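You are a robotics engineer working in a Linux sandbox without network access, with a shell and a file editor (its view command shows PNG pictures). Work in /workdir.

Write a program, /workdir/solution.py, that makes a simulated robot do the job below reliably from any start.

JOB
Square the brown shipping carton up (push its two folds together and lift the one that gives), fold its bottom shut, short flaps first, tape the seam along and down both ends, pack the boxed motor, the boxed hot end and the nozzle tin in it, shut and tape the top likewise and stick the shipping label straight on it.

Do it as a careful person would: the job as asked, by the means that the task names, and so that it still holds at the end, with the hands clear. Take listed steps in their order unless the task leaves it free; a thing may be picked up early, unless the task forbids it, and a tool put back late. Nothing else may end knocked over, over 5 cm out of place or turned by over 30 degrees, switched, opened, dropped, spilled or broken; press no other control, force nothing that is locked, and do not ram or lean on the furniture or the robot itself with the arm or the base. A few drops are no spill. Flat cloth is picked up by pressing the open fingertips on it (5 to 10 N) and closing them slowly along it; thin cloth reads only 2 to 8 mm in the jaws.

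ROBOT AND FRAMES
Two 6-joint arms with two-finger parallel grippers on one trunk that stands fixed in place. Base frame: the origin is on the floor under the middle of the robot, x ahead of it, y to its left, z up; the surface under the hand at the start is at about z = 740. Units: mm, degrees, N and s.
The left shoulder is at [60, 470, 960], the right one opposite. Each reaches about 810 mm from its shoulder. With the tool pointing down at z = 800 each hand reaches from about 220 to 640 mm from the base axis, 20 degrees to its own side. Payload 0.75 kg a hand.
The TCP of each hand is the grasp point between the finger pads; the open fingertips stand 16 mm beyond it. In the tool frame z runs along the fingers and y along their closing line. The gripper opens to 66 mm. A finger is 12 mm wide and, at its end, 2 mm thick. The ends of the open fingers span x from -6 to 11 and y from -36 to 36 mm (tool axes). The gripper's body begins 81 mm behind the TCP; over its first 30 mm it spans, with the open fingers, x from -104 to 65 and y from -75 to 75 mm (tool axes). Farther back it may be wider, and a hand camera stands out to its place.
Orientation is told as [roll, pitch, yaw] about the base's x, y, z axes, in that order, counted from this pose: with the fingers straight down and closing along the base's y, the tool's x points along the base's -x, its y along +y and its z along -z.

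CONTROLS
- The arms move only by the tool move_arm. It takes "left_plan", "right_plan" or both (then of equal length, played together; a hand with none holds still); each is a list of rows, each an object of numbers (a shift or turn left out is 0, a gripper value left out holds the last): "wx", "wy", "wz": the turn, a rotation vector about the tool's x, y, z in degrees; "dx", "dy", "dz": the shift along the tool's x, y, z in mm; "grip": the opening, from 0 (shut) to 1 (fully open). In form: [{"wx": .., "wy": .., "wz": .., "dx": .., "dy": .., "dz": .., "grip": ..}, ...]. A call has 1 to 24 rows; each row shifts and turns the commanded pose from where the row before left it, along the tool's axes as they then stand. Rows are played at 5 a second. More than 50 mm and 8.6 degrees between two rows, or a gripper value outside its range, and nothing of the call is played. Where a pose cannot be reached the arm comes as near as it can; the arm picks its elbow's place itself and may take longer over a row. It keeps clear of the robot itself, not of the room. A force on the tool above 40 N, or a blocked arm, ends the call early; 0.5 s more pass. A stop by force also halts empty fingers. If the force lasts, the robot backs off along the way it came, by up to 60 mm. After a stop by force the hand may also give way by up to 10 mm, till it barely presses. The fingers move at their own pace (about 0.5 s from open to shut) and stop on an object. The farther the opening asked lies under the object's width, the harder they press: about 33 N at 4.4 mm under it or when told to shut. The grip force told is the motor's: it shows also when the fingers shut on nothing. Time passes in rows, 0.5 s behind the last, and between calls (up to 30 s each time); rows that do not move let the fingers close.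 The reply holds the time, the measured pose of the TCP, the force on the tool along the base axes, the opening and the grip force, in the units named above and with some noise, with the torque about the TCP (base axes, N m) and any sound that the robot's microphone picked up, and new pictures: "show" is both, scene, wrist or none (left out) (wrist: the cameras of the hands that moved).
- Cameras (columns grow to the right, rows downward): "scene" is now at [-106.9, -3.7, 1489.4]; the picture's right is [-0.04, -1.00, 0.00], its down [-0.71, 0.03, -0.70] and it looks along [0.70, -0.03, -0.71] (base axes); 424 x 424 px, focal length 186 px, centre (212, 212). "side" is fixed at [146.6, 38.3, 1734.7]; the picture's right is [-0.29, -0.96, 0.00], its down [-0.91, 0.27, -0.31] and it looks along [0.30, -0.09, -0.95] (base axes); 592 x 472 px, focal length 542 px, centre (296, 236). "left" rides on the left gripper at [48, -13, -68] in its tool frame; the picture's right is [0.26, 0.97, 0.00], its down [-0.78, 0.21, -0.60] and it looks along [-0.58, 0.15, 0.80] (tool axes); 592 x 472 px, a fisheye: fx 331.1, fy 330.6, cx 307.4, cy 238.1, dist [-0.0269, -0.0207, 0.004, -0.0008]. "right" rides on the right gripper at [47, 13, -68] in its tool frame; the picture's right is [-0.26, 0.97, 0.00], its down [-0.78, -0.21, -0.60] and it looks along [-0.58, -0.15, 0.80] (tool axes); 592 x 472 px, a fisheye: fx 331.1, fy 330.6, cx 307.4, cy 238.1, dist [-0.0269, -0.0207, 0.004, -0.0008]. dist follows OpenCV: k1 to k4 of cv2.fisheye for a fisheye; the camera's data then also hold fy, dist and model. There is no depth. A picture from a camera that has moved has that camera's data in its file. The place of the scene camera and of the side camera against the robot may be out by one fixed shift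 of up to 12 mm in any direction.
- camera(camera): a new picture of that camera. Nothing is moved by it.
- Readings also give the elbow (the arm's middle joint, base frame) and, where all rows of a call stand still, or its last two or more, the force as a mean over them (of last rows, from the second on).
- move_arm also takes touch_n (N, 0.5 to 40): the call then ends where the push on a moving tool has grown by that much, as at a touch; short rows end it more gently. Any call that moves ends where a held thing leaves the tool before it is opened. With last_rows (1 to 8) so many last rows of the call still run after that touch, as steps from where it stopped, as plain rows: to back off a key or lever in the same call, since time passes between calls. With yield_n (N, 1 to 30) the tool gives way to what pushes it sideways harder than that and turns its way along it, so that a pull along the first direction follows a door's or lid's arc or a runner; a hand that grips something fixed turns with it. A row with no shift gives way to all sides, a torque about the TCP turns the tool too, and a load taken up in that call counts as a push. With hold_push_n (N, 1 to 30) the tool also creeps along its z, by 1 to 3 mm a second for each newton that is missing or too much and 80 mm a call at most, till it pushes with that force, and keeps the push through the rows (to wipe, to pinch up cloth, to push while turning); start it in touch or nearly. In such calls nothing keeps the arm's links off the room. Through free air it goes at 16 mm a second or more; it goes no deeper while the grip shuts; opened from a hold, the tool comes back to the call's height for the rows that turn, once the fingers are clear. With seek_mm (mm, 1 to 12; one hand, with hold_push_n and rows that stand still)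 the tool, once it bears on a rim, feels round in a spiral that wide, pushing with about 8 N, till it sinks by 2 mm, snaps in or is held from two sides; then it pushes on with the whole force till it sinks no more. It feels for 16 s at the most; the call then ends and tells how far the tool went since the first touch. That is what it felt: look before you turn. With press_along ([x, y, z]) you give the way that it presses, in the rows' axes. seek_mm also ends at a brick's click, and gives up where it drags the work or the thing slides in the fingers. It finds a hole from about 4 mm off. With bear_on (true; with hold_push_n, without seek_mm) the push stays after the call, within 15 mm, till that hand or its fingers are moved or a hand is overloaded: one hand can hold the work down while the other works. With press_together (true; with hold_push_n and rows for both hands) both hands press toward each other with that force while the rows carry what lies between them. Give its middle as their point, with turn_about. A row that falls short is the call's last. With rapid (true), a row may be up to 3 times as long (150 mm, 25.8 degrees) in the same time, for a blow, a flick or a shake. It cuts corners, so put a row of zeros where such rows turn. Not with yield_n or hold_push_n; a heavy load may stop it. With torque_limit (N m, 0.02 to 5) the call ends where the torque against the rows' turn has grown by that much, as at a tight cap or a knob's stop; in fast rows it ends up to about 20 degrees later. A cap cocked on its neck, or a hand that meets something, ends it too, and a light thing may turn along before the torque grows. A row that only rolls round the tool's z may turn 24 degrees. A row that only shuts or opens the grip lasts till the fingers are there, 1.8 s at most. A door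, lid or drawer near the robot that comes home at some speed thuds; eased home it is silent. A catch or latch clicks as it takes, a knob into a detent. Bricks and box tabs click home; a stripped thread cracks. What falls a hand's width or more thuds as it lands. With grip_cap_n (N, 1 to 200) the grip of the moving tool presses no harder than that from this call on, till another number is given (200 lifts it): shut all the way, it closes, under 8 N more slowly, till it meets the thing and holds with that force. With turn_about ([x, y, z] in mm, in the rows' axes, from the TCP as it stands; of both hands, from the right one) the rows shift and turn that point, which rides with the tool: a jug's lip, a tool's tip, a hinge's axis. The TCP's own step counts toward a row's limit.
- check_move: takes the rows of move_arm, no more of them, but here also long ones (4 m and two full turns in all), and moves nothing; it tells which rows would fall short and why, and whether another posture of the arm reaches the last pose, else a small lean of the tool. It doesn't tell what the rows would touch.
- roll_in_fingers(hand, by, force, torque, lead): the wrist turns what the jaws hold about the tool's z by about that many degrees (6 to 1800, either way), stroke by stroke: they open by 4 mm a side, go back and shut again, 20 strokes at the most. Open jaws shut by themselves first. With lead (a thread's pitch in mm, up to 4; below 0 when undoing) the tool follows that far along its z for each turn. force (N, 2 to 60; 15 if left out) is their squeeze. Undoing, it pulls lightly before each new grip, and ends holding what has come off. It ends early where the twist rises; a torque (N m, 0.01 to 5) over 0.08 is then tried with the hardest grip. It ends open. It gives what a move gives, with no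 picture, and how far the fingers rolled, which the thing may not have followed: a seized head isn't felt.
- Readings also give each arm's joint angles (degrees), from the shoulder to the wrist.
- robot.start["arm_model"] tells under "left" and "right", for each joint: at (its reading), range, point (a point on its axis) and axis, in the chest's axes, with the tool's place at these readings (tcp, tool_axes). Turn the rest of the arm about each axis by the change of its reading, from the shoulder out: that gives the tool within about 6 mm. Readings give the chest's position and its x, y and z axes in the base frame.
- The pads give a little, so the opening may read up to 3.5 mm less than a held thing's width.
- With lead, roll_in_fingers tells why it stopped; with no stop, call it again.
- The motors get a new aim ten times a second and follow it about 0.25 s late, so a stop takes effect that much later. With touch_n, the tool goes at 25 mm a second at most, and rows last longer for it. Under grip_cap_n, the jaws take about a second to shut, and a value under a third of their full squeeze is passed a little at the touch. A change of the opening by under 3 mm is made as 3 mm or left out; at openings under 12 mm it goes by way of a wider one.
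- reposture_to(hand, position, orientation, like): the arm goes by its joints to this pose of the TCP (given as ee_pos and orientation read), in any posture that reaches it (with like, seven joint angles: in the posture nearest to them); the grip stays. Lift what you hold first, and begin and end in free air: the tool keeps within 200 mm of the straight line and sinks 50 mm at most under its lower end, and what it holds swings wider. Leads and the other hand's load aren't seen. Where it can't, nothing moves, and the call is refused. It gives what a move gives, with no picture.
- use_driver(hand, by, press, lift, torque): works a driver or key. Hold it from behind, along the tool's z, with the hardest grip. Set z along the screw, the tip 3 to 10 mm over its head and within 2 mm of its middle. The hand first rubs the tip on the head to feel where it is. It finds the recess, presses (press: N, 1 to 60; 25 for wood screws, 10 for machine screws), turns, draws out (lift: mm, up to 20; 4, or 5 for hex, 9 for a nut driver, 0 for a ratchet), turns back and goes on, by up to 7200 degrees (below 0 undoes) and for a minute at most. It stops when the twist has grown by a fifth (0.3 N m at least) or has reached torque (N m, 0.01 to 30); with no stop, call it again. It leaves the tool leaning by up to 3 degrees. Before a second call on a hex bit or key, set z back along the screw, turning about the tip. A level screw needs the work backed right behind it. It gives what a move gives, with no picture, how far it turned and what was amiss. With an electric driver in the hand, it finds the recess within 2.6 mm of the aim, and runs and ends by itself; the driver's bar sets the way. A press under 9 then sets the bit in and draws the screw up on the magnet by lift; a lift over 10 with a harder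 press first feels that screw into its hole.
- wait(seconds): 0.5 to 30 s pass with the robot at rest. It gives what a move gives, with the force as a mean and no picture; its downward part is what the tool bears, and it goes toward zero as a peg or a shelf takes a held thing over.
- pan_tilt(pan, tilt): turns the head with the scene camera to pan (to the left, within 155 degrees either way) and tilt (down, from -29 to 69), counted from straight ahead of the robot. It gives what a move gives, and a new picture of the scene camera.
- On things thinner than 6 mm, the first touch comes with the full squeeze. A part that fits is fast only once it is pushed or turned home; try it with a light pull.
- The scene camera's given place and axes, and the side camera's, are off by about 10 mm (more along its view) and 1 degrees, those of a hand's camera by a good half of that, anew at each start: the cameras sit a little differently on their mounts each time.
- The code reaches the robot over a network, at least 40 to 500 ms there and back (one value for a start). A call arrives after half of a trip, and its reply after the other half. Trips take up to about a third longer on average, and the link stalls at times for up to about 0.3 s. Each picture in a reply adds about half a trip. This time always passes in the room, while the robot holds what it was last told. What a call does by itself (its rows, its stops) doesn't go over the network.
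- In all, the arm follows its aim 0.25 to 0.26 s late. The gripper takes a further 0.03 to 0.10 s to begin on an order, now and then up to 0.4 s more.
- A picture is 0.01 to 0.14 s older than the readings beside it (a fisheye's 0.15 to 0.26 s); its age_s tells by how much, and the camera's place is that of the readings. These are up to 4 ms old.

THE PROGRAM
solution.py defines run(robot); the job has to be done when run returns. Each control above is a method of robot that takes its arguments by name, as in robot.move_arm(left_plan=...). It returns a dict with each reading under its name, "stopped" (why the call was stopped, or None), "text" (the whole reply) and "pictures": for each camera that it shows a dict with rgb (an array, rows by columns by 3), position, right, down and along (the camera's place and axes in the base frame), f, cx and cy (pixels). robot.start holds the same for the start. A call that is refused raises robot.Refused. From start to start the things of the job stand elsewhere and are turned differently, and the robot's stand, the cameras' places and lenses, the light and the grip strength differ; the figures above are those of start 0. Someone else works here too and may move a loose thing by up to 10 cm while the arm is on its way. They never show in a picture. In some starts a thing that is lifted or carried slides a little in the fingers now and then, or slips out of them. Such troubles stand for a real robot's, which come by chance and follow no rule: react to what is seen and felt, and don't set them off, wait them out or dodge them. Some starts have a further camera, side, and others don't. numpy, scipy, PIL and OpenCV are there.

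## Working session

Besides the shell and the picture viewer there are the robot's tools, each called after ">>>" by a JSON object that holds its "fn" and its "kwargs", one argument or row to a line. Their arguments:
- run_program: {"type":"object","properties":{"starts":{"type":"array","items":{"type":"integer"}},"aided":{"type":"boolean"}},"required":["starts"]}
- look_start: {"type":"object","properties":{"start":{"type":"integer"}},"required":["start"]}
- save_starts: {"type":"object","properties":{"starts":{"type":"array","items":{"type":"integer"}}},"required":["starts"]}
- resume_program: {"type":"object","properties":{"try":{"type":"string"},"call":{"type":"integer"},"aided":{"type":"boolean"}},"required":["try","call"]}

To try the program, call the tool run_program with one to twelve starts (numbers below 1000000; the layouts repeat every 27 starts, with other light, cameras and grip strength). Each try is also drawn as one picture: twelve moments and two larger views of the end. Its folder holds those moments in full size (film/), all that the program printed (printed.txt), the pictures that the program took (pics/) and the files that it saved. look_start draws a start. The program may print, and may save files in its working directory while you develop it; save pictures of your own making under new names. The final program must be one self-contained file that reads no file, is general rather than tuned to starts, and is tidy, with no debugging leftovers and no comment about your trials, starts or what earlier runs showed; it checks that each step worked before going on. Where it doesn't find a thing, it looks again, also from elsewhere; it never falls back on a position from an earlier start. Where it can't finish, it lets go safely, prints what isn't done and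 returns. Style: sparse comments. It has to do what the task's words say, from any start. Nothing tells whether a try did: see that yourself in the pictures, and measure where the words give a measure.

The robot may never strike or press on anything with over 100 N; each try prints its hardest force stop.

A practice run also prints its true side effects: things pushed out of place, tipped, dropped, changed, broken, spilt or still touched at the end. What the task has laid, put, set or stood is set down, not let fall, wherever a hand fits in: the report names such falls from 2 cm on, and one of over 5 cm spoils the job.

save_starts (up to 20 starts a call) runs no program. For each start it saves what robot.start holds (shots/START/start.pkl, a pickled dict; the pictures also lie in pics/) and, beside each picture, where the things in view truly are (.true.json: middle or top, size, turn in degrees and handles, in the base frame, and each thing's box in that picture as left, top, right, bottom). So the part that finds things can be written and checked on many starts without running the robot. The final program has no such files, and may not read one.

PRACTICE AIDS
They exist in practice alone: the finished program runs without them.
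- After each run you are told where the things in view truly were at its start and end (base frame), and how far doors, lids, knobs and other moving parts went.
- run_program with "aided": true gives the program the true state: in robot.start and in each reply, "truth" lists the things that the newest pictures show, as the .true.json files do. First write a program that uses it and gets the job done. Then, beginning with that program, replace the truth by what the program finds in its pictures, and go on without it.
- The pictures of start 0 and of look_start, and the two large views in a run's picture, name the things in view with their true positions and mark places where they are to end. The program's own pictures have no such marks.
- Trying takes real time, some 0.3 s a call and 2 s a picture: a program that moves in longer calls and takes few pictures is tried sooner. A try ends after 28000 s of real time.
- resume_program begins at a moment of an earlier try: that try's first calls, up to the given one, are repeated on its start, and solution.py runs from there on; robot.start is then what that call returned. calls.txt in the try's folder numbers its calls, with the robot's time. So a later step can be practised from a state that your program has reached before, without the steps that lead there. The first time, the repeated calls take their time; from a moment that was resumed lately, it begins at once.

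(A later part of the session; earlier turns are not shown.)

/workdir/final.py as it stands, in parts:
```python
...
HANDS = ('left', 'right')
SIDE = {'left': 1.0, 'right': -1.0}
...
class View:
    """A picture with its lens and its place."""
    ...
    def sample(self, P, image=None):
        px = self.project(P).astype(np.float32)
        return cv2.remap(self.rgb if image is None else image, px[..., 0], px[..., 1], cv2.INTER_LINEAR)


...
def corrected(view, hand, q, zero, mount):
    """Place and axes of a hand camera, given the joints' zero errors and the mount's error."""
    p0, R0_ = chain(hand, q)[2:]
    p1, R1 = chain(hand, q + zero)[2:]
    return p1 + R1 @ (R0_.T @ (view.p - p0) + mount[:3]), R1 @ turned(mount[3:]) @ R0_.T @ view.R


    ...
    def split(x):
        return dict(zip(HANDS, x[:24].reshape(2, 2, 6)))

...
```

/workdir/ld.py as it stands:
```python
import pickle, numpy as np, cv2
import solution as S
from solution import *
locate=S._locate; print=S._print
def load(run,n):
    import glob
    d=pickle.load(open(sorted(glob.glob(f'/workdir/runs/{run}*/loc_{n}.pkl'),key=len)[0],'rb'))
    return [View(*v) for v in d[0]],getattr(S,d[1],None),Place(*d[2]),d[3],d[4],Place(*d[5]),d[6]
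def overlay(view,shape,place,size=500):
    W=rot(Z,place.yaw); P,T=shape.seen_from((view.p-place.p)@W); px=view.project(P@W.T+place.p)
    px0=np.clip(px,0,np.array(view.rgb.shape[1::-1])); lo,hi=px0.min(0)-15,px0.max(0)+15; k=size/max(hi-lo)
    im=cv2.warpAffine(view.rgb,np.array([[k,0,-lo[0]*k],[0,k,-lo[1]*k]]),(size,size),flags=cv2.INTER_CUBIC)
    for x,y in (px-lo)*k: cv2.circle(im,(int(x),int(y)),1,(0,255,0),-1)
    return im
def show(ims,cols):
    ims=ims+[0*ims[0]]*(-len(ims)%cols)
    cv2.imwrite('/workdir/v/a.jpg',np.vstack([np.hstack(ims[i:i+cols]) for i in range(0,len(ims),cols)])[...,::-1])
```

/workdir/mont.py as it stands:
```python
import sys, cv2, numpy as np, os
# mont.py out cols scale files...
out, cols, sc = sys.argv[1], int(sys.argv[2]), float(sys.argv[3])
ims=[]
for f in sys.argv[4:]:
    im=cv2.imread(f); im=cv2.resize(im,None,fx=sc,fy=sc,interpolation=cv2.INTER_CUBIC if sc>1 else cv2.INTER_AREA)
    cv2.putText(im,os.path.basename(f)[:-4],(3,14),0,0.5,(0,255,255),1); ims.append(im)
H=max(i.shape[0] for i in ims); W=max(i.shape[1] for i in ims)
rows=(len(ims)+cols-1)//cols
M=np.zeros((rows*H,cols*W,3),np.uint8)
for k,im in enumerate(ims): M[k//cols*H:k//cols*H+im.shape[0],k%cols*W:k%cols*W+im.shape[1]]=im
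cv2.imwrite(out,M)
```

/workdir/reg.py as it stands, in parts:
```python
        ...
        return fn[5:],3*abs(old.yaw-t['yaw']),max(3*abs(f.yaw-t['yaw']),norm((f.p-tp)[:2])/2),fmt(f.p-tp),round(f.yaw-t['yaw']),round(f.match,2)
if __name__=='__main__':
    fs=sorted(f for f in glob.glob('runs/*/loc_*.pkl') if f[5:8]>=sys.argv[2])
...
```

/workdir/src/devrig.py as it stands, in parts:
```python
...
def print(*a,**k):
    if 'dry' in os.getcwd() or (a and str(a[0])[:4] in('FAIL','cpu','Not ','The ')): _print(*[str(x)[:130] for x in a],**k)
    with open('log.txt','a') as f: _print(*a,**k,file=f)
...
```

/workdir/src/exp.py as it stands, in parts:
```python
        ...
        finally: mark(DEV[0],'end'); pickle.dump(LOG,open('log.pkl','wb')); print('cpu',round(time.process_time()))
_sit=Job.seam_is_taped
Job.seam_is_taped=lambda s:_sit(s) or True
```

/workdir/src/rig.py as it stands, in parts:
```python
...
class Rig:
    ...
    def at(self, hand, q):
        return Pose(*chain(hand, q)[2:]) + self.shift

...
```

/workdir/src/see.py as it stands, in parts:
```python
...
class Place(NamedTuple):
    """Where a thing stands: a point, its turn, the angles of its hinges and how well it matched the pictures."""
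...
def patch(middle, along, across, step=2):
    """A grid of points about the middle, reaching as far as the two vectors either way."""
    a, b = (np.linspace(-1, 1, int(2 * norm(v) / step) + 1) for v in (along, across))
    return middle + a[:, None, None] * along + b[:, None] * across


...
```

```bash
cd /workdir && cat lg.py; cat src/devrig.py | head -125; sed -n 1214,1217p solution.py; for s in 22 3 23; do grep -h "TEXT" runs/101_start$s/log.txt | cut -c1-170 | head -12; done
```

```text
from ld import *
import sys
L=pickle.load(open(f'runs/{sys.argv[1]}_start{sys.argv[2]}/log.pkl','rb'))
for l in L:
    if any(a in l[0] for a in sys.argv[3:]): print(l[0][:9],l[1][0],fmt(chain(l[1],l[5])[2]),'e',fmt(chain(l[1],l[5])[2]-chain(l[1],l[2])[2]),fmt(l[5]-l[2],1),fmt(l[2]),'F',fmt(l[7]))


import pickle, os, time
np.set_printoptions(precision=2,suppress=True,linewidth=150)
_print=print
def print(*a,**k):
    if 'dry' in os.getcwd() or (a and str(a[0])[:4] in('FAIL','cpu','Not ','The ')): _print(*[str(x)[:130] for x in a],**k)
    with open('log.txt','a') as f: _print(*a,**k,file=f)
class Counter:
    def __init__(s, robot): s.r=robot; s.n=0; s.start=robot.start; s.Refused=robot.Refused; s.truth=robot.start.get('truth',[]); s.T={}
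    def __getattr__(s, k):
        f=getattr(s.r,k)
        def g(**kw):
            r=f(**kw); s.n+=1
            if 'truth' in r: s.truth=r['truth']
            if r.get('stopped'): print('STOP',s.n,r['stopped'][:95])
            if k=='reposture_to' and s.n>2: print('  resync',s.n,kw['hand'])
            for l in r.get('text','').split('\n'):
                if k!='camera' and l.strip() and not l.startswith(('clock','left_','right_','left joints','right joints','chest','head','stopped','stops so far')) and 'png' not in l: print('  TEXT',s.n,l[:170])
            return r
        return g
def freeze(v):
    if isinstance(v,dict): return {k:freeze(x) for k,x in v.items()}
    if isinstance(v,list): return [freeze(x) for x in v]
    if isinstance(v,(Pose,Place,Good)): return ('@',type(v).__name__,tuple(v))
    return ('@',v.__name__,None) if callable(v) else v
def thaw(v):
    if isinstance(v,dict): return {k:thaw(x) for k,x in v.items()}
    if isinstance(v,list): return [thaw(x) for x in v]
    if isinstance(v,tuple) and len(v)==3 and isinstance(v[0],str) and v[0]=='@': return globals()[v[1]](*v[2]) if v[2] else globals()[v[1]]
    return v
def dev(robot, cls=None):
    c=Counter(robot); b=(cls or Rig).__new__(cls or Rig)
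    if RESUME:
        b.__init__(c); st=pickle.load(open(f'/workdir/runs/{RESUME[0]}/mark_{RESUME[1]}.pkl','rb')); b.__dict__.update(thaw(st)); b.robot=c; c.n=RESUME[1]
        return b
    b.__init__(c); b.take_command(*HANDS,within=0)
    f='/workdir/cal/%d_%d.pkl'%tuple(np.round(robot.start['pictures']['scene']['f']*A(10,0)+A(0,robot.start['head pan, tilt'][1]*10)))
    if os.path.exists(f):
        b.zero,b.mount,b.scene_error,b.masks=pickle.load(open(f,'rb'))
        for h in HANDS: b.goal[h]=b.goal[h]+b.zero[h]
    else:
        b.survey(); pickle.dump((b.zero,b.mount,b.scene_error,b.masks),open('cal_'+os.path.basename(f),'wb'))
    b.park(*HANDS)
    return b
def mark(b,name):
    print('MARK',name,b.robot.n)
    d={k:v for k,v in b.__dict__.items() if k not in('robot','views')}; d['reply']={k:v for k,v in b.reply.items() if k!='pictures'}
    pickle.dump(freeze(d),open(f'mark_{b.robot.n}.pkl','wb'))
def truth(b):
    return {t['name'].replace('brown shipping carton', 'c').replace(' flap', ''): t for t in b.robot.truth}
def fmt(v,d=0): return '['+' '.join(f'{x:.{d}f}' for x in v)+']'
def rep(b,*hands):
    for h in hands or HANDS:
        p,R=b.pose(h); a=b.aimed(h)
        print(f"#{b.robot.n} {h[0]} at{fmt(p)} e{fmt(p-a.p)}{fmt(rotvec(R@a.R.T))} F{fmt(b.reply[h+'_contact_force'])} q{fmt(b.joints(h))} w{b.width(h)}")
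def carton(b):
    T = truth(b)
    known=[T[n]['now'] if n!='c back wall' else 180-T[n]['now'] for n in ('c left wall','c right wall','c back wall') if n in T]
    a=known[0] if known else 88
    P,Q,U,V=[],[],[],[]
    l,h,w=np.eye(3); s=l*cos(a)+w*sin(a); m=l*sin(a)-w*cos(a)
    for n,p,ax,e in (('front',-75*s-1.75*w,l,50.5),('back',75*s+1.75*w,-l,50.5),('left',-110*l-1.75*m,-s,47),('right',110*l+1.75*m,s,47)):
        t=T.get('c' if n=='front' else f'c {n} wall')
        if t: P.append(p); Q.append(t['centre'])
        if t and n in('left','back'): U.append(-h); V.append(t['axis'])
        for end,k in (('top',1),('bottom',-1)):
            t=T.get(f'c {n} {end}')
            if t: P.append(p+k*e*h); Q.append(t['pivot']); U.append(k*ax); V.append(t['axis'])
    if 'c inside' in T: P.append(-75*s+74.5*w-44.5*h); Q.append(T['c inside']['top'])
    P,Q=np.array(P),np.array(Q)
    R=Rot.align_vectors(np.vstack([Q-Q.mean(0),100*np.array(V)]),np.vstack([P-P.mean(0),100*np.array(U)]))[0].as_matrix()
    return Q.mean(0)-R@P.mean(0),R[:,0],R[:,2],R[:,1],a
def st(b,tag='',*names):
    T = truth(b)
    o = ' '.join(f"{''.join(w[0] for w in n.split()[1:])}={t['now']:.0f}" for n, t in sorted(T.items()) if 'now' in t and abs(t['now'])>1.5 and 'wall' not in n)
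    try:
        c,l,w,h,a=carton(b); o+=f" a={a:.0f} c{fmt(c)} l{atan2(l[1],l[0]):.0f}/{l[2]*57:.0f} hz{h[2]:.2f}"
    except Exception: o+=' ?'
    for n in names:
        if n in T: o += f" | {n[-6:]} {fmt(T[n].get('centre', T[n].get('top')))} y{T[n].get('yaw')} t{T[n].get('tilt')}"
    print(' T',tag,o)
_locate=locate; DEV=[]
def locate(views,model,guess,*a,**k):
    t=time.process_time(); f=_locate(views,model,guess,*a,**k); b=DEV[0]
    pickle.dump(([(v.pic,v.p,v.R,v.mask) for v in views],model.__name__,tuple(guess),a,k,tuple(f),b.robot.truth),open(f'loc_{b.robot.n}.pkl','wb'))
    print(f'#{b.robot.n} SEE {model.__name__[:7]} {fmt(f.p)} {f.yaw:.0f} {fmt(f.angles)} m{f.match:.2f}',end='')
    if guess.angles and b.robot.truth: st(b)
    else: print()
    return f
def trace(b,*hands):
    go=type(b).go
    def g(s,**k):
        r=go(s,**k); hs=[h for h in hands if h in k]
        if hs: rep(s,*hs)
        if 'gun' in hands and 'right' in k: gunstate(s)
        st(s,s.robot.n); return r
    type(b).go=g
LOG=[]; _play=Rig.play
def play(s,paths,**k):
    import traceback
    who=[f.name for f in traceback.extract_stack() if f.name not in('go','both','move','play','g')][-1]
    _play(s,paths,**k)
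    for h,p in paths.items(): LOG.append((who,h,s.goal[h],s.way[h],s.trim[h],s.joints(h),sum(np.array_equal(q,p[-1]) for q in p),s.force(h)))
Rig.play=play
def run(robot):
    b=dev(robot,globals().get('Job')); DEV.append(b)
    try: exp(b)
    except Exception as e:
        import traceback; print('FAIL',repr(e),[f'{f.name}:{f.lineno}' for f in traceback.extract_tb(e.__traceback__)][1:])
    finally: mark(b,'end'); pickle.dump(LOG,open('log.pkl','wb')); print('cpu',round(time.process_time()))
def snap(b,*cams):
    for c in cams or ('side',): b.robot.camera(camera=c)
def gunstate(b):
    T=truth(b); g=T.get('red tape gun')
    if not g or not g.get('handles'): return print(' gun ?')
    p,R=b.pose('right'); h=A(*g['handles'][0]); v=A(*g['centre'])-h
    G=Rot.align_vectors([unit(v),-R[:,1]],[unit(A(93.7,16.6,0)),Y],weights=[1000,1])[0].as_matrix()
    P=h+G@A(234,-33.5,0); u=v@R; o=f" gun t{atan2(u[2],u[0]):.0f} sk{atan2(u[1],np.hypot(u[0],u[2]))+10:.0f} reach{fmt((P-p-R@PIVOT)@G)} F{fmt(b.force('right'))} q3={b.joints('right')[2]:.0f}"
    try:
        c,l,w,hh,a=carton(b); l=heading(b.carton.yaw+wrap(atan2(l[1],l[0])-b.carton.yaw,180)); o+=f" swz{fmt(np.array([-l,np.cross(Z,l),Z])@(P-c-54*Z))}"
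    except Exception: pass
    print(o,end='')
        self.both(squeeze, (c, 120, 0, 0, 6), (c, 150, 0, 0, 6), speed=12)
        self.both(squeeze, *[(between(c, end, a / 90), 150 - a / 8 + 25 * sin(2 * a), a, 0, 6) for a in (25, 45, 65, 90)], speed=20)
        self.both(squeeze, (end, 101, 90, 0, 6), (end, 104, 90, 20), speed=10)
        self.both(squeeze, (end, 240, 60, 35))
  TEXT 188 heard: rip, rip, rip
  TEXT 190 heard: rip, rip
  TEXT 193 heard: rip, rip, rip, rip
  TEXT 194 heard: rip
  TEXT 196 heard: rip, rip
  TEXT 198 heard: snap
  TEXT 472 heard: rip, snap, rip, rip
  TEXT 474 heard: rip, rip, rip
  TEXT 477 heard: rip, rip, rip, rip
  TEXT 478 heard: rip
  TEXT 480 heard: rip, rip, snap
  TEXT 535 heard: rip, snap, rip, rip
  TEXT 200 heard: rip, rip
  TEXT 202 heard: rip, rip
  TEXT 205 heard: rip, rip, rip, rip
  TEXT 206 heard: rip
  TEXT 208 heard: rip, snap
  TEXT 275 heard: rip, rip
  TEXT 277 heard: rip, rip
  TEXT 280 heard: rip, rip, rip
  TEXT 281 heard: rip, rip
  TEXT 283 heard: rip, rip, snap
  TEXT 289 heard: rip, snap
  TEXT 350 heard: rip, rip
  TEXT 197 heard: rip, rip, rip
  TEXT 199 heard: rip, rip
  TEXT 202 heard: rip, rip, rip, rip
  TEXT 205 heard: rip
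  TEXT 206 heard: snap
  TEXT 253 the right wrist leant on something, up to 9 N
  TEXT 470 heard: rip, snap, rip, rip
  TEXT 472 heard: rip, rip, rip
  TEXT 475 heard: rip, rip, rip, rip
  TEXT 476 heard: rip
  TEXT 478 heard: rip, rip, snap, rip
  TEXT 480 heard: snap
```

```bash
cd /workdir && for d in 097_start5 101_start1 101_start13 101_start22 101_start23 101_start26 101_start3 101_start25 101_start10 101_start15 101_start24; do echo "$d: $(grep -h "TEXT.*heard" runs/$d/log.txt | sed -E 's/ *TEXT ([0-9]+) heard: /\1:/; s/rip/r/g; s/snap/S/g; s/, //g' | tr '\n' ' ')"; done; grep -h TEXT runs/101*/log.txt | grep -v heard | sed -E 's/[0-9]+/N/g' | sort | uniq -c | sort -rn | head; ls runs/101_start22/pics | wc -l
```

```text
097_start5: 177:rr 179:rr 182:rrrr 183:r 185:rr 187:S 443:rSrr 445:rr 448:rrrr 449:r 451:rrSr 453:S 
101_start1: 203:rr 204:r 205:rr 208:rrrr 209:r 211:rr 213:S 552:rSrrr 554:r 557:rrrr 558:r 560:rrSr 561:r 562:S 
101_start13: 245:rr 248:r 250:rrrr 251:r 253:rr 255:S 560:rSrr 561:r 562:rr 565:rrrr 566:r 568:rrS 637:rSrr 639:rr 642:rrrr 643:r 645:rS 700:rSrr 702:rr 705:rrrr 706:r 708:rrSr 709:S 
101_start22: 188:rrr 190:rr 193:rrrr 194:r 196:rr 198:S 472:rSrr 474:rrr 477:rrrr 478:r 480:rrS 535:rSrr 537:rrr 540:rrrr 541:r 543:rrS 599:rSrr 601:rr 604:rrrr 605:r 607:rr 608:S 
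101_start23: 197:rrr 199:rr 202:rrrr 205:r 206:S 470:rSrr 472:rrr 475:rrrr 476:r 478:rrSr 480:S 536:rSrr 538:rr 541:rrrr 542:r 544:rS 608:rSrr 610:rr 613:rrrr 614:r 616:rS 622:rS 
101_start26: 223:rrr 225:rr 228:rrrr 229:r 231:rr 233:S 516:rSrr 518:rrr 521:rrrr 522:r 524:rS 589:rSrr 591:r 594:rrrr 595:r 597:r 598:r 600:S 665:rSrr 667:rr 670:rrrr 671:r 673:rS 
101_start3: 200:rr 202:rr 205:rrrr 206:r 208:rS 275:rr 277:rr 280:rrr 281:rr 283:rrS 289:rS 350:rr 352:rr 355:rrrr 356:r 358:r 360:S 635:rSrr 637:rr 640:rrrr 641:r 643:rrSr 644:S 709:rrSrr 711:rr 714:rrrr 715:rr 717:rrS 784:rrSrr 786:rr 789:rrrr 790:r 792:rS 
101_start25: 225:rr 227:rr 230:rrrr 234:S 
101_start10: 200:rrr 202:rr 205:rrrr 206:r 208:rrS 265:rr 267:rr 270:rrrr 271:r 273:rr 275:S 
101_start15: 200:rr 201:r 202:rr 205:rrrr 206:r 208:r 213:S 
101_start24: 206:rrr 208:r 211:rrrr 212:r 214:rr 218:S 
      7   TEXT N the right wrist leant on something, up to N N
      3   TEXT N left hand out of reach, approached as far as the arm can: row N (row N: the arm would meet the robot's body; short by N.N mm and N.N degrees)
362
```

```bash
cd /workdir; sed -n 465,505p runs/101_start22/calls.txt | cut -c1-130
```

```text
465 1134.3 s move_arm
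466 1135.2 s move_arm
467 1139.2 s move_arm
468 1141.5 s move_arm
469 1142.4 s move_arm
470 1143.3 s move_arm
471 1144.2 s move_arm
472 1149.8 s move_arm
473 1151.3 s move_arm
474 1155.2 s move_arm
475 1160.2 s move_arm
476 1162.0 s move_arm
477 1167.6 s move_arm
478 1173.1 s move_arm
479 1174.4 s move_arm
480 1178.8 s move_arm
481 1183.3 s move_arm
482 1187.8 s move_arm
483 1189.5 s move_arm
484 1194.4 s move_arm
485 1197.4 s move_arm
486 1203.0 s move_arm
487 1205.3 s move_arm
488 1207.6 s move_arm
489 1210.0 s move_arm
490 1211.9 s move_arm
491 1214.0 s move_arm
492 1219.6 s move_arm
493 1220.8 s move_arm
494 1221.0 s camera
495 1221.3 s camera
496 1221.7 s camera
497 1227.7 s move_arm
498 1227.9 s camera
499 1228.2 s camera
500 1231.7 s move_arm
501 1231.8 s camera
502 1232.2 s camera
503 1232.5 s camera
504 1248.2 s move_arm
505 1248.3 s camera
```

```bash
cd /workdir && cat > picat.py <<'E'
# picat.py RUNDIR call... -> picture files of camera calls
import sys,os,re
d='runs/'+sys.argv[1]
calls=[l.split() for l in open(d+'/calls.txt') if l[0].isdigit()]
cams=[int(c[0]) for c in calls if c[3]=='camera']
P=sorted(f for f in os.listdir(d+'/pics') if f.endswith('png'))
P=P[len(P)-len(cams):]
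m=dict(zip(cams,P))
print(' '.join(d+'/pics/'+m[int(c)] for c in sys.argv[2:]))
E
./py picat.py 101_start22 494 495 498 499; grep -n camera runs/101_start22/calls.txt | sed -n '/^2[01]/p' | head -12; ./py mont.py v/a.jpg 2 1 $(./py picat.py 101_start22 494 495 498 499)
```

```text
runs/101_start22/pics/533_left.png runs/101_start22/pics/534_right.png runs/101_start22/pics/537_left.png runs/101_start22/pics/538_right.png
20:20 73.4 s camera
210:210 527.5 s camera
211:211 527.8 s camera
212:212 528.1 s camera
214:214 533.8 s camera
215:215 534.1 s camera
217:217 537.9 s camera
218:218 538.2 s camera
219:219 538.5 s camera
```

View /workdir/v/a.jpg

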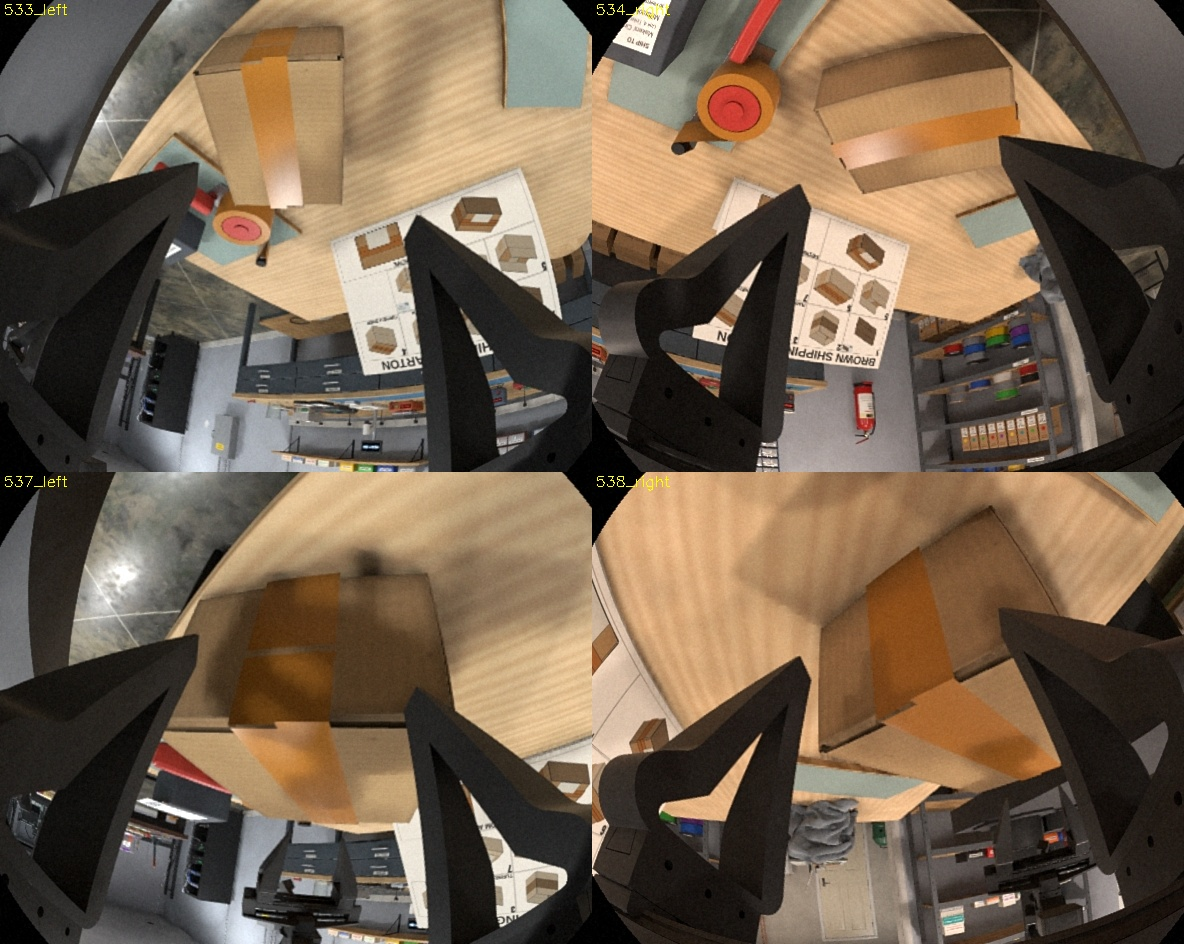

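```bash
cd /workdir && cat ld.py src/cam.py; grep -n "def corrected" -A14 src/calib.py; grep -n "gun t" runs/100_start15/log.txt | cut -c1-150 | tail -12
```

```text
import pickle, numpy as np, cv2
import solution as S
from solution import *
locate=S._locate; print=S._print
def load(run,n):
    import glob
    d=pickle.load(open(sorted(glob.glob(f'/workdir/runs/{run}*/loc_{n}.pkl'),key=len)[0],'rb'))
    return [View(*v) for v in d[0]],getattr(S,d[1],None),Place(*d[2]),d[3],d[4],Place(*d[5]),d[6]
def overlay(view,shape,place,size=500):
    W=rot(Z,place.yaw); P,T=shape.seen_from((view.p-place.p)@W); px=view.project(P@W.T+place.p)
    px0=np.clip(px,0,np.array(view.rgb.shape[1::-1])); lo,hi=px0.min(0)-15,px0.max(0)+15; k=size/max(hi-lo)
    im=cv2.warpAffine(view.rgb,np.array([[k,0,-lo[0]*k],[0,k,-lo[1]*k]]),(size,size),flags=cv2.INTER_CUBIC)
    for x,y in (px-lo)*k: cv2.circle(im,(int(x),int(y)),1,(0,255,0),-1)
    return im
def show(ims,cols):
    ims=ims+[0*ims[0]]*(-len(ims)%cols)
    cv2.imwrite('/workdir/v/a.jpg',np.vstack([np.hstack(ims[i:i+cols]) for i in range(0,len(ims),cols)])[...,::-1])


class View:
    """A picture with its lens and its place."""

    def __init__(self, pic, position=None, axes=None, mask=None):
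        self.pic = pic
        self.rgb = np.asarray(pic['rgb'])
        self.p = np.array(pic['position'], float) if position is None else position
        self.R = frame(pic['along'], np.array(pic['right'], float)) if axes is None else axes
        self.f = A(pic['f'], pic.get('fy', pic['f']))
        self.c = A(pic['cx'], pic['cy']) - 0.5
        self.dist = pic.get('dist')
        self.mask = np.full(self.rgb.shape[:2], 255, np.uint8) if mask is None else mask

    def bend(self, t):
        k, s = self.dist, t * t
        return t * (1 + s * (k[0] + s * (k[1] + s * (k[2] + s * k[3]))))

    def lens(self, q):
        if self.dist is None:
            return q[..., :2] / np.maximum(q[..., 2:], 1e-3) * self.f + self.c
        r = np.hypot(q[..., 0], q[..., 1]) + 1e-9
        return q[..., :2] * (self.bend(np.minimum(np.arctan2(r, q[..., 2]), 1.5)) / r)[..., None] * self.f + self.c

    def unlens(self, px):
        n = (np.asarray(px, float) - self.c) / self.f
        r = np.hypot(n[..., 0], n[..., 1]) + 1e-9
        t = np.arctan(r)
        if self.dist is not None:
            for _ in range(15):
                t = t + r - self.bend(t)
        return np.concatenate([n * (np.sin(t) / r)[..., None], np.cos(t)[..., None]], -1)

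    def project(self, P):
        return self.lens((np.asarray(P, float) - self.p) @ self.R)

    def on_level(self, px, z):
        d = self.unlens(px) @ self.R.T
        return self.p + d * (z - self.p[2]) / d[..., 2:]

    def sample(self, P, image=None):
        px = self.project(P).astype(np.float32)
        return cv2.remap(self.rgb if image is None else image, px[..., 0], px[..., 1], cv2.INTER_LINEAR)
12:def corrected(view, hand, q, zero, mount):
13-    """Place and axes of a hand camera, given the joints' zero errors and the mount's error."""
14-    p0, R0_ = chain(hand, q)[2:]
15-    p1, R1 = chain(hand, q + zero)[2:]
16-    return p1 + R1 @ (R0_.T @ (view.p - p0) + mount[:3]), R1 @ turned(mount[3:]) @ R0_.T @ view.R
17-
18-
19-def open_view(images):
20-    """Where a hand camera sees past its own fingers."""
21-    bright = np.percentile([cv2.GaussianBlur(i.max(2), (0, 0), 0.7) for i in images], 80, axis=0)
22-    return (bright > 0.5 * np.percentile(bright, 70)).astype(np.uint8) * 255
23-
24-
25-def past_fingers(image):
26-    """The same from a single picture, for fingers that are not fully open."""
2: gun t33 sk0 reach[172 -32 16] F[6 2 15] q3=91 swz[-60 -12 11] T (-50, 12, -8, 0, 14) bb=90 bt=3 fb=90 ft=-2 lb=90 a=88 c[395 -41 866] l-37/0 hz-1.0
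5: gun t33 sk0 reach[171 -31 16] F[-2 11 -3] q3=69 swz[135 -11 -11] T (133.5, -4, -55) bb=90 fb=90 lb=90 a=88 c[394 -42 866] l-37/-0 hz-1.00
7: gun t30 sk8 reach[173 -32 17] F[-5 18 -5] q3=71 swz[127 -19 -26] T (125.5, 0, -55, -5.5) bb=90 fb=90 lb=90 a=88 c[394 -42 866] l-37/0 hz-1.00
8: gun t30 sk8 reach[173 -32 17] F[-5 4 0] q3=72 swz[127 -19 -36] T (125.5, -15, -55, -5.5) bb=90 fb=90 lb=90 a=88 c[394 -42 866] l-37/0 hz-1.00
9: gun t31 sk8 reach[173 -32 17] F[-5 4 0] q3=74 swz[127 -18 -50] T (125.5, -30, -55, -5.5) bb=90 fb=90 lb=90 a=88 c[394 -42 866] l-37/0 hz-1.00
10: gun t30 sk9 reach[173 -32 17] F[-5 3 -1] q3=75 swz[127 -20 -65] T (125.5, -45, -55, -5.5) bb=90 fb=90 lb=90 a=88 c[394 -42 866] l-37/0 hz-1.00
12: gun t29 sk11 reach[173 -32 17] F[-5 1 -1] q3=75 swz[128 -23 -70] T (125.5, -45, -55, -7) bb=90 fb=90 lb=90 a=88 c[394 -42 866] l-37/-0 hz-1.00
13: gun t28 sk12 reach[174 -33 17] F[-6 3 -2] q3=75 swz[129 -22 -71] T (125.5, -45, -55, -9) bb=90 fb=90 lb=90 a=88 c[394 -44 866] l-36/0 hz-1.00
14: gun t27 sk13 reach[173 -33 18] F[-3 -8 -2] q3=71 swz[129 -23 -77] T (125.5, -45, -63, -7) bb=90 fb=90 lb=90 a=88 c[394 -44 866] l-36/0 hz-1.00
```

```bash
cd /workdir && cat src/see.py
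```

```text
# ---------------------------------------------------------------- finding things

BENCH, BOARD, CARD = 740.0, 14.0, 3.5
HANDLE, ROLL, ROLLER = A(48, 0, 43), A(130.5, 26.5, 67), A(234, -33.5, 43)


class Place(NamedTuple):
    """Where a thing stands: a point, its turn, the angles of its hinges and how well it matched the pictures."""
    p: np.ndarray
    yaw: float
    angles: tuple = ()
    match: float = 0.0

    @property
    def along(self):
        return heading(self.yaw)

    @property
    def across(self):
        return heading(self.yaw + 90)

    def at(self, s, t, z=0.0):
        return self.p + s * self.along + t * self.across + z * Z

    def near(self, other, mm, degrees):
        return norm((self.p - other.p)[:2]) < mm and abs(wrap(self.yaw - other.yaw)) < degrees


def bearing(hand, target):
    return atan2(target[1] - 470 * SIDE[hand], target[0] - 60)


def vantage(hand, target, far, tilt):
    """A pose from which the hand's camera sees the target past the fingers."""
    azimuth = bearing(hand, target)
    R = aim(azimuth, tilt)
    return Pose(target - far * aim(azimuth, tilt + 21)[:, 2] - R @ A(47, -13 * SIDE[hand], -68), R)


class Edges:
    """A picture's edges, sorted by direction."""

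    def __init__(self, view):
        self.view, self.maps = view, {}
        light = np.log(view.rgb.astype(np.float32) + 15)
        grey = light.mean(2, keepdims=True)
        image = cv2.GaussianBlur(grey, (0, 0), 0.9)[..., None] + 2 * cv2.GaussianBlur(light - grey, (0, 0), 1.5)
        gx, gy = (cv2.Sobel(image, cv2.CV_32F, *order) / 8 for order in ((1, 0), (0, 1)))
        xx, xy, yy = (gx * gx).mean(2), (gx * gy).mean(2), (gy * gy).mean(2)
        angle, power = 0.5 * np.arctan2(2 * xy, xx - yy), np.hypot(2 * xy, xx - yy)
        rows, cols = np.indices(power.shape, dtype=np.float32)
        self.clear = cv2.erode(view.mask, np.ones((7, 7)), borderValue=0) > 0
        strength = self.clear * power / (power + 2 * np.median(power[self.clear]) + 3e-5)
        for k in (-1, 1):
            strength *= power >= cv2.remap(power, cols + k * np.cos(angle), rows + k * np.sin(angle), cv2.INTER_LINEAR)
        self.sorted = [strength * np.exp(-(wrap(np.degrees(angle) + 90 - 15 * k, 180) / 18) ** 2) for k in range(12)]

    def support(self, P, T, slack):
        """How well edges through the points P along T agree with the picture; 0 where it can't tell."""
        px = self.view.project(P)
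        d = self.view.project(P + T) - px
        blur = int(slack * self.view.f[0] / norm(P.reshape(-1, 3).mean(0) - self.view.p))
        if blur not in self.maps:
            disc = cv2.getStructuringElement(cv2.MORPH_ELLIPSE, (2 * (blur // 2) + 1,) * 2)
            sigma = 0.9 + 0.5 * blur
            maps = [cv2.GaussianBlur(cv2.dilate(m, disc), (0, 0), sigma) * max(1, 2.5 * sigma / len(disc)) for m in self.sorted]
            self.maps[blur] = (np.minimum(maps, 1) - 0.2) * self.clear
        maps = self.maps[blur]
        k = np.rint(atan2(d[..., 1], d[..., 0]) / 15).astype(int) % 12
        (u, c), (v, r) = (np.modf(np.clip(px[..., i], 0, maps.shape[2 - i] - 2)) for i in (0, 1))
        c, r = c.astype(int), r.astype(int)
        return ((maps[k, r, c] * (1 - u) + maps[k, r, c + 1] * u) * (1 - v)
                + (maps[k, r + 1, c] * (1 - u) + maps[k, r + 1, c + 1] * u) * v)


class Shape:
    """Points on the edges of blocks (a corner and three sides each) and of level rings (middle and radius)."""

    def __init__(self, blocks=(), rings=(), spacing=6):
        self.blocks, P, T = np.array(blocks).reshape(-1, 4, 3), [], []
        for corner, *sides in self.blocks:
            for k, side in enumerate(sides):
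                n = int(norm(side) / spacing + 0.3)
                starts = corner + np.array([0 * side, sides[k - 1], sides[k - 2], sides[k - 1] + sides[k - 2]])
                P.append((starts + (np.arange(n)[:, None, None] + 0.5) / max(n, 1) * side).reshape(-1, 3))
                T.append(np.tile(unit(side), (4 * n, 1)))
        for middle, radius in rings:
            spokes = np.array([heading(a) for a in np.arange(0, 360, 40 * spacing / radius)])
            P.append(middle + radius * spokes)
            T.append(np.cross(Z, spokes))
        self.P, self.T, self.spacing = np.vstack(P), np.vstack(T), spacing

    def seen_from(self, eye):
        inverse, pad = np.linalg.inv(self.blocks[:, 1:]), 0.05 / np.linalg.norm(self.blocks[:, None, 1:], axis=-1)
        u, d = (self.P - self.blocks[:, :1]) @ inverse, (eye - self.P) @ inverse + 1e-9
        t0, t1 = (pad - u) / d, (1 - pad - u) / d
        free = ~(np.maximum(np.minimum(t0, t1).max(-1), 0) < np.maximum(t0, t1).min(-1)).any(0)
        return self.P[free], self.T[free]


def cuboid(length, width, low, high, middle=0.0):
    return A(middle - length / 2, -width / 2, low), length * X, width * Y, (high - low) * Z


def tube(skew, upper, lower):
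    """The carton about its middle, with the flaps' angles at either end in the order front, right, back, left."""
    slant, corner, blocks = heading(skew), -110 * X - 75 * heading(skew), []
    for k, (way, length, half) in enumerate(((X, 220, 50.5), (slant, 150, 46.5), (-X, 220, 50.5), (-slant, 150, 46.5))):
        out = np.cross(way, Z)
        blocks.append((corner - half * Z, length * way, CARD * out, 2 * half * Z))
        for up, f in ((Z, upper[k]), (-Z, lower[k])):
            face = out * cos(f) + up * sin(f)
            blocks.append((corner + half * up + 2 * way + CARD / 2 * (out - face), (length - 4) * way, CARD * face,
                           75.8 * (up * cos(f) - out * sin(f))))
        corner = corner + length * way
    return np.array(blocks)


def raised(blocks, z):
    return Shape(blocks + np.array([z * Z, 0 * Z, 0 * Z, 0 * Z]), spacing=14)


def lying(skew, far=0):
    return raised(tube(skew, [0] * 4, [far] * 4) @ rot(X, 90).T, CARD + 75 * sin(skew))


def on_side(skew):
    return lying(skew, 90)


def upside_down(skew, *flaps):
    return raised(tube(skew, flaps, [0] * 4), 126.3)


def upright(skew, *flaps):
    return raised(tube(skew, flaps, [90] * 4), 52.3)


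def agreement(pictures, shape, about, places):
    """The pictures' support for the shape at each of the places (x, y, z, yaw), and the number of points judged."""
    total, count = np.zeros(len(places)), 0
    turns = Rot.from_euler('z', places[:, 3:], degrees=True).as_matrix().transpose(0, 2, 1)
    for edges, slack in pictures:
        P, T = shape.seen_from((edges.view.p - about[:3]) @ rot(Z, about[3]))
        step = 1 + len(P) * len(places) // 600000
        votes = edges.support(P[::step] @ turns + places[:, None, :3], T[::step] @ turns, slack)
        total, count = total + step * votes.sum(1), count + step * np.count_nonzero(votes[0])
    return total, count


def explained(pictures, shape, x):
    """How much of the pictures' edges the shape accounts for at the place x, counting edges that coincide only once."""
    total, W = 0, rot(Z, x[3])
    for edges, slack in pictures:
        P, T = shape.seen_from((edges.view.p - x[:3]) @ W)
        P, T = P @ W.T + x[:3], T @ W.T
        px, ends = ((edges.view.project(Q) @ (1, 1j)).astype(np.complex64) for Q in (P, P + shape.spacing * T))
        length = np.abs(ends - px) + 1e-3
        way = (ends - px) / length
        offset = (px[:, None] - px) * way.conj()
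        alike = (np.abs((way[:, None] * way.conj()).imag) < 0.25) * np.clip(1.4 - np.abs(offset.imag) / 4, 0, 1)
        crowd = (alike * np.maximum(0, 1 - np.abs(offset.real) / length)).sum(1)
        total += edges.support(P, T, slack) @ (length / crowd)
    return total


def locate(views, model, guess, mm, degrees, hinges=(), rise=0):
    """Fits the model to the pictures within mm and degrees of the guess; hinges gives the range of each angle."""
    edges = [Edges(view) for view in views]

    def grid(x, step, n, m):
        spin = min(degrees / m, step * 57 / size)
        axes = [np.arange(-k, k + 1) * d for k, d in ((n, step), (n, step), (int(rise > 0 and n < 3), step), (m * (degrees > 0), spin))]
        return x + np.stack(np.meshgrid(*axes, indexing='ij'), -1).reshape(-1, 4)

    def refine(x, angles, shares=(0.43, 0.21)):
        for step in coarse * A(*shares):
            pictures, places = [(e, step) for e in edges], grid(x, step, 2, 2)
            x = places[agreement(pictures, model(*angles), x, places)[0].argmax()]
            for k, (low, high) in enumerate(hinges):
                fine = step * (1.3 if k else 0.6)
                tries = np.arange(low, high + 0.1, fine) if step > 0.3 * coarse else np.unique(np.clip(angles[k] + fine * np.arange(-2, 3), low, high))
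                places = x[None] if k else grid(x, step, 1, 1)
                shapes = [model(*angles[:k], a, *angles[k + 1:]) for a in tries]
                scores = np.array([[explained(pictures, s, x)] if k else agreement(pictures, s, x, places)[0] for s in shapes])
                i, j = np.unravel_index(scores.argmax(), scores.shape)
                x, angles = places[j], (*angles[:k], float(tries[i]), *angles[k + 1:])
        score, count = agreement([(e, 1) for e in edges], model(*angles), x, x[None])
        return score[0], count, x, angles

    shape, x = model(*guess.angles), np.append(guess.p, guess.yaw)
    size = np.linalg.norm(shape.P[:, :2], axis=1).mean()
    coarse = np.clip(norm(views[0].p - guess.p) / 50, 2.5, 7)
    places = grid(x, coarse, max(3, int(mm / coarse)), max(1, int(degrees * size / 57 / coarse)))
    scores, found = agreement([(e, coarse) for e in edges], shape, x, places)[0], [refine(x, guess.angles)]
    for _ in range(5):
        best = places[scores.argmax()]
        scores[np.linalg.norm((places - best) * A(1, 1, 1, size / 57), axis=1) < 15] = -np.inf
        found.append(refine(best, guess.angles))
    score, count, x, angles = refine(*max(found, key=lambda f: f[0])[2:], (0.36, 0.17, 0.09, 0.04))
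    return Place(x[:3], x[3], angles, score / max(count, 0.25 * len(shape.P)) + 0.2)


def gun_shape():
    return Shape([cuboid(137, 21, 28, 58, 2)], [(ROLL, 54), (ROLL, 37.5), (ROLLER + 25.5 * Z, 11.5)])


def held_gun_shape():
    """The gun about the place of the grip, with the jaws' closing line as z."""
    blocks = [cuboid(137, 21, 28, 58, 2), (A(93, -11, 19), 75 * X, 75 * Y, 48 * Z), (ROLLER - A(11, 5, 25.5), 22 * X, 10 * Y, 51 * Z)]
    shape, W = Shape(blocks, [(ROLL, 54), (ROLL, 37.5), (ROLL - 48 * Z, 54)]), rot(X, 90)
    shape.blocks[:, 0] -= HANDLE
    shape.blocks, shape.P, shape.T = shape.blocks @ W, (shape.P - HANDLE) @ W, shape.T @ W
    return shape


def board_shape():
    return Shape([cuboid(150, 280, 0, BOARD)], spacing=12)


def label_shape():
    return Shape([cuboid(114, 76, -0.3, 0.2)])


class Good(NamedTuple):
    name: str
    size: tuple
    colour: tuple
    spot: float
    lean: float
    roll: float

    def shape(self):
        length, width, height = self.size
        return Shape([cuboid(length, width, 0, height)]) if length > width else Shape(rings=[(height * Z, width / 2)])


def patch(middle, along, across, step=2):
    """A grid of points about the middle, reaching as far as the two vectors either way."""
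    a, b = (np.linspace(-1, 1, int(2 * norm(v) / step) + 1) for v in (along, across))
    return middle + a[:, None, None] * along + b[:, None] * across


def spot_good(views, good, middle, reach):
    """Finds one of the goods by its colour, then by its edges."""
    P = patch(middle + good.size[2] * Z, 1.3 * reach * X, reach * Y)
    light = np.log(views[0].sample(P).astype(np.float32) + 15)
    seen = views[0].sample(P, views[0].mask) > 250
    like = (light - np.median(light[seen], axis=0)) @ A(*good.colour) * seen
    like = cv2.GaussianBlur(cv2.blur(like, (21, 21)) - 0.8 * cv2.blur(like, (55, 55)), (0, 0), 4)
    found = []
    for _ in range(2):
        best = P[np.unravel_index(like.argmax(), like.shape)]
        if like.max() > 0.1 and not any(f.match > 0.5 for f in found):
            found.append(locate(views, good.shape, Place(best - good.size[2] * Z, -80), 28, 90 * (good.size[0] > good.size[1])))
        like[np.linalg.norm(P - best, axis=-1) < 60] = 0
    return max(found, key=lambda f: f.match, default=Place(middle, 0))
```

```bash
cd /workdir && cat > tv.py <<'E'
# tape views from runs: tapes(run) -> list of (carton, top, views(2 far + 2 ends))
from ld import *
import glob,os,json,re
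def camfiles(d):
    calls=[l.split() for l in open(d+'/calls.txt') if l[0].isdigit()]
    cams=[int(c[0]) for c in calls if c[3]=='camera']
    P=sorted((f for f in os.listdir(d+'/pics') if f.endswith('png')),key=lambda f:int(f.split('_')[0]))
    return dict(zip(cams,[d+'/pics/'+f for f in P[len(P)-len(cams):]]))
def tapes(d):
    L=[l for l in pickle.load(open(d+'/log.pkl','rb')) if l[0]=='seam_is_taped']
    M=pickle.load(open(sorted(glob.glob(d+'/mark_*.pkl'),key=lambda f:int(f.split('_')[-1][:-4]))[-1],'rb'))
    cf=camfiles(d); out=[]; last=None; k=0
    for line in open(d+'/log.txt'):
        if ' SEE ' in line: last=int(line.split()[0][1:])
        if line.startswith('TAPE'):
            views,model,g,a,kw,f,T=load(os.path.basename(d)+'/' [:0],last) if 0 else (lambda p:([View(*v) for v in p[0]],p[1],0,0,0,Place(*p[5]),p[6]))(pickle.load(open(d+f'/loc_{last}.pkl','rb')))
            nxt=[c for c in cf if c>last][:2]; ends=[]
            for c,l in zip(nxt,L[2*k:2*k+2]):
                h=l[1]; pic=json.load(open(cf[c][:-3]+'json')); pic['rgb']=cv2.imread(cf[c])[...,::-1].copy(); v=View(pic)
                p,R=corrected(v,h,l[5]-M['zero'][h],M['zero'][h],M['mount'][h]); ends.append(View(pic,p+M['shift'],R,M['masks'][h]))
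            k+=1; out.append((os.path.basename(d)+f':{last}',f,179. if model=='upside_down' else 105.,views[:2],ends))
    return out
if __name__=='__main__':
    import sys
    ims=[]
    for d in sorted(glob.glob(f'runs/{sys.argv[1]}_*')):
        seen=set()
        for name,c,top,far,ends in tapes(d):
            if top in seen: continue
            seen.add(top); row=[]
            for h,v in zip(HANDS,ends):
                P=patch(c.at(-113.5*SIDE[h],0,top-35),-45*Z,75*c.across,1); row.append(v.sample(P))
            im=np.hstack(row); cv2.putText(im,name[9:],(2,10),0,.4,(255,255,0)); im[[10,50,70],::8]=255; ims.append(np.pad(im,((1,1),(2,2),(0,0))))
    show(ims,4)
E
./py tv.py 101
```

```text
(no output)
```

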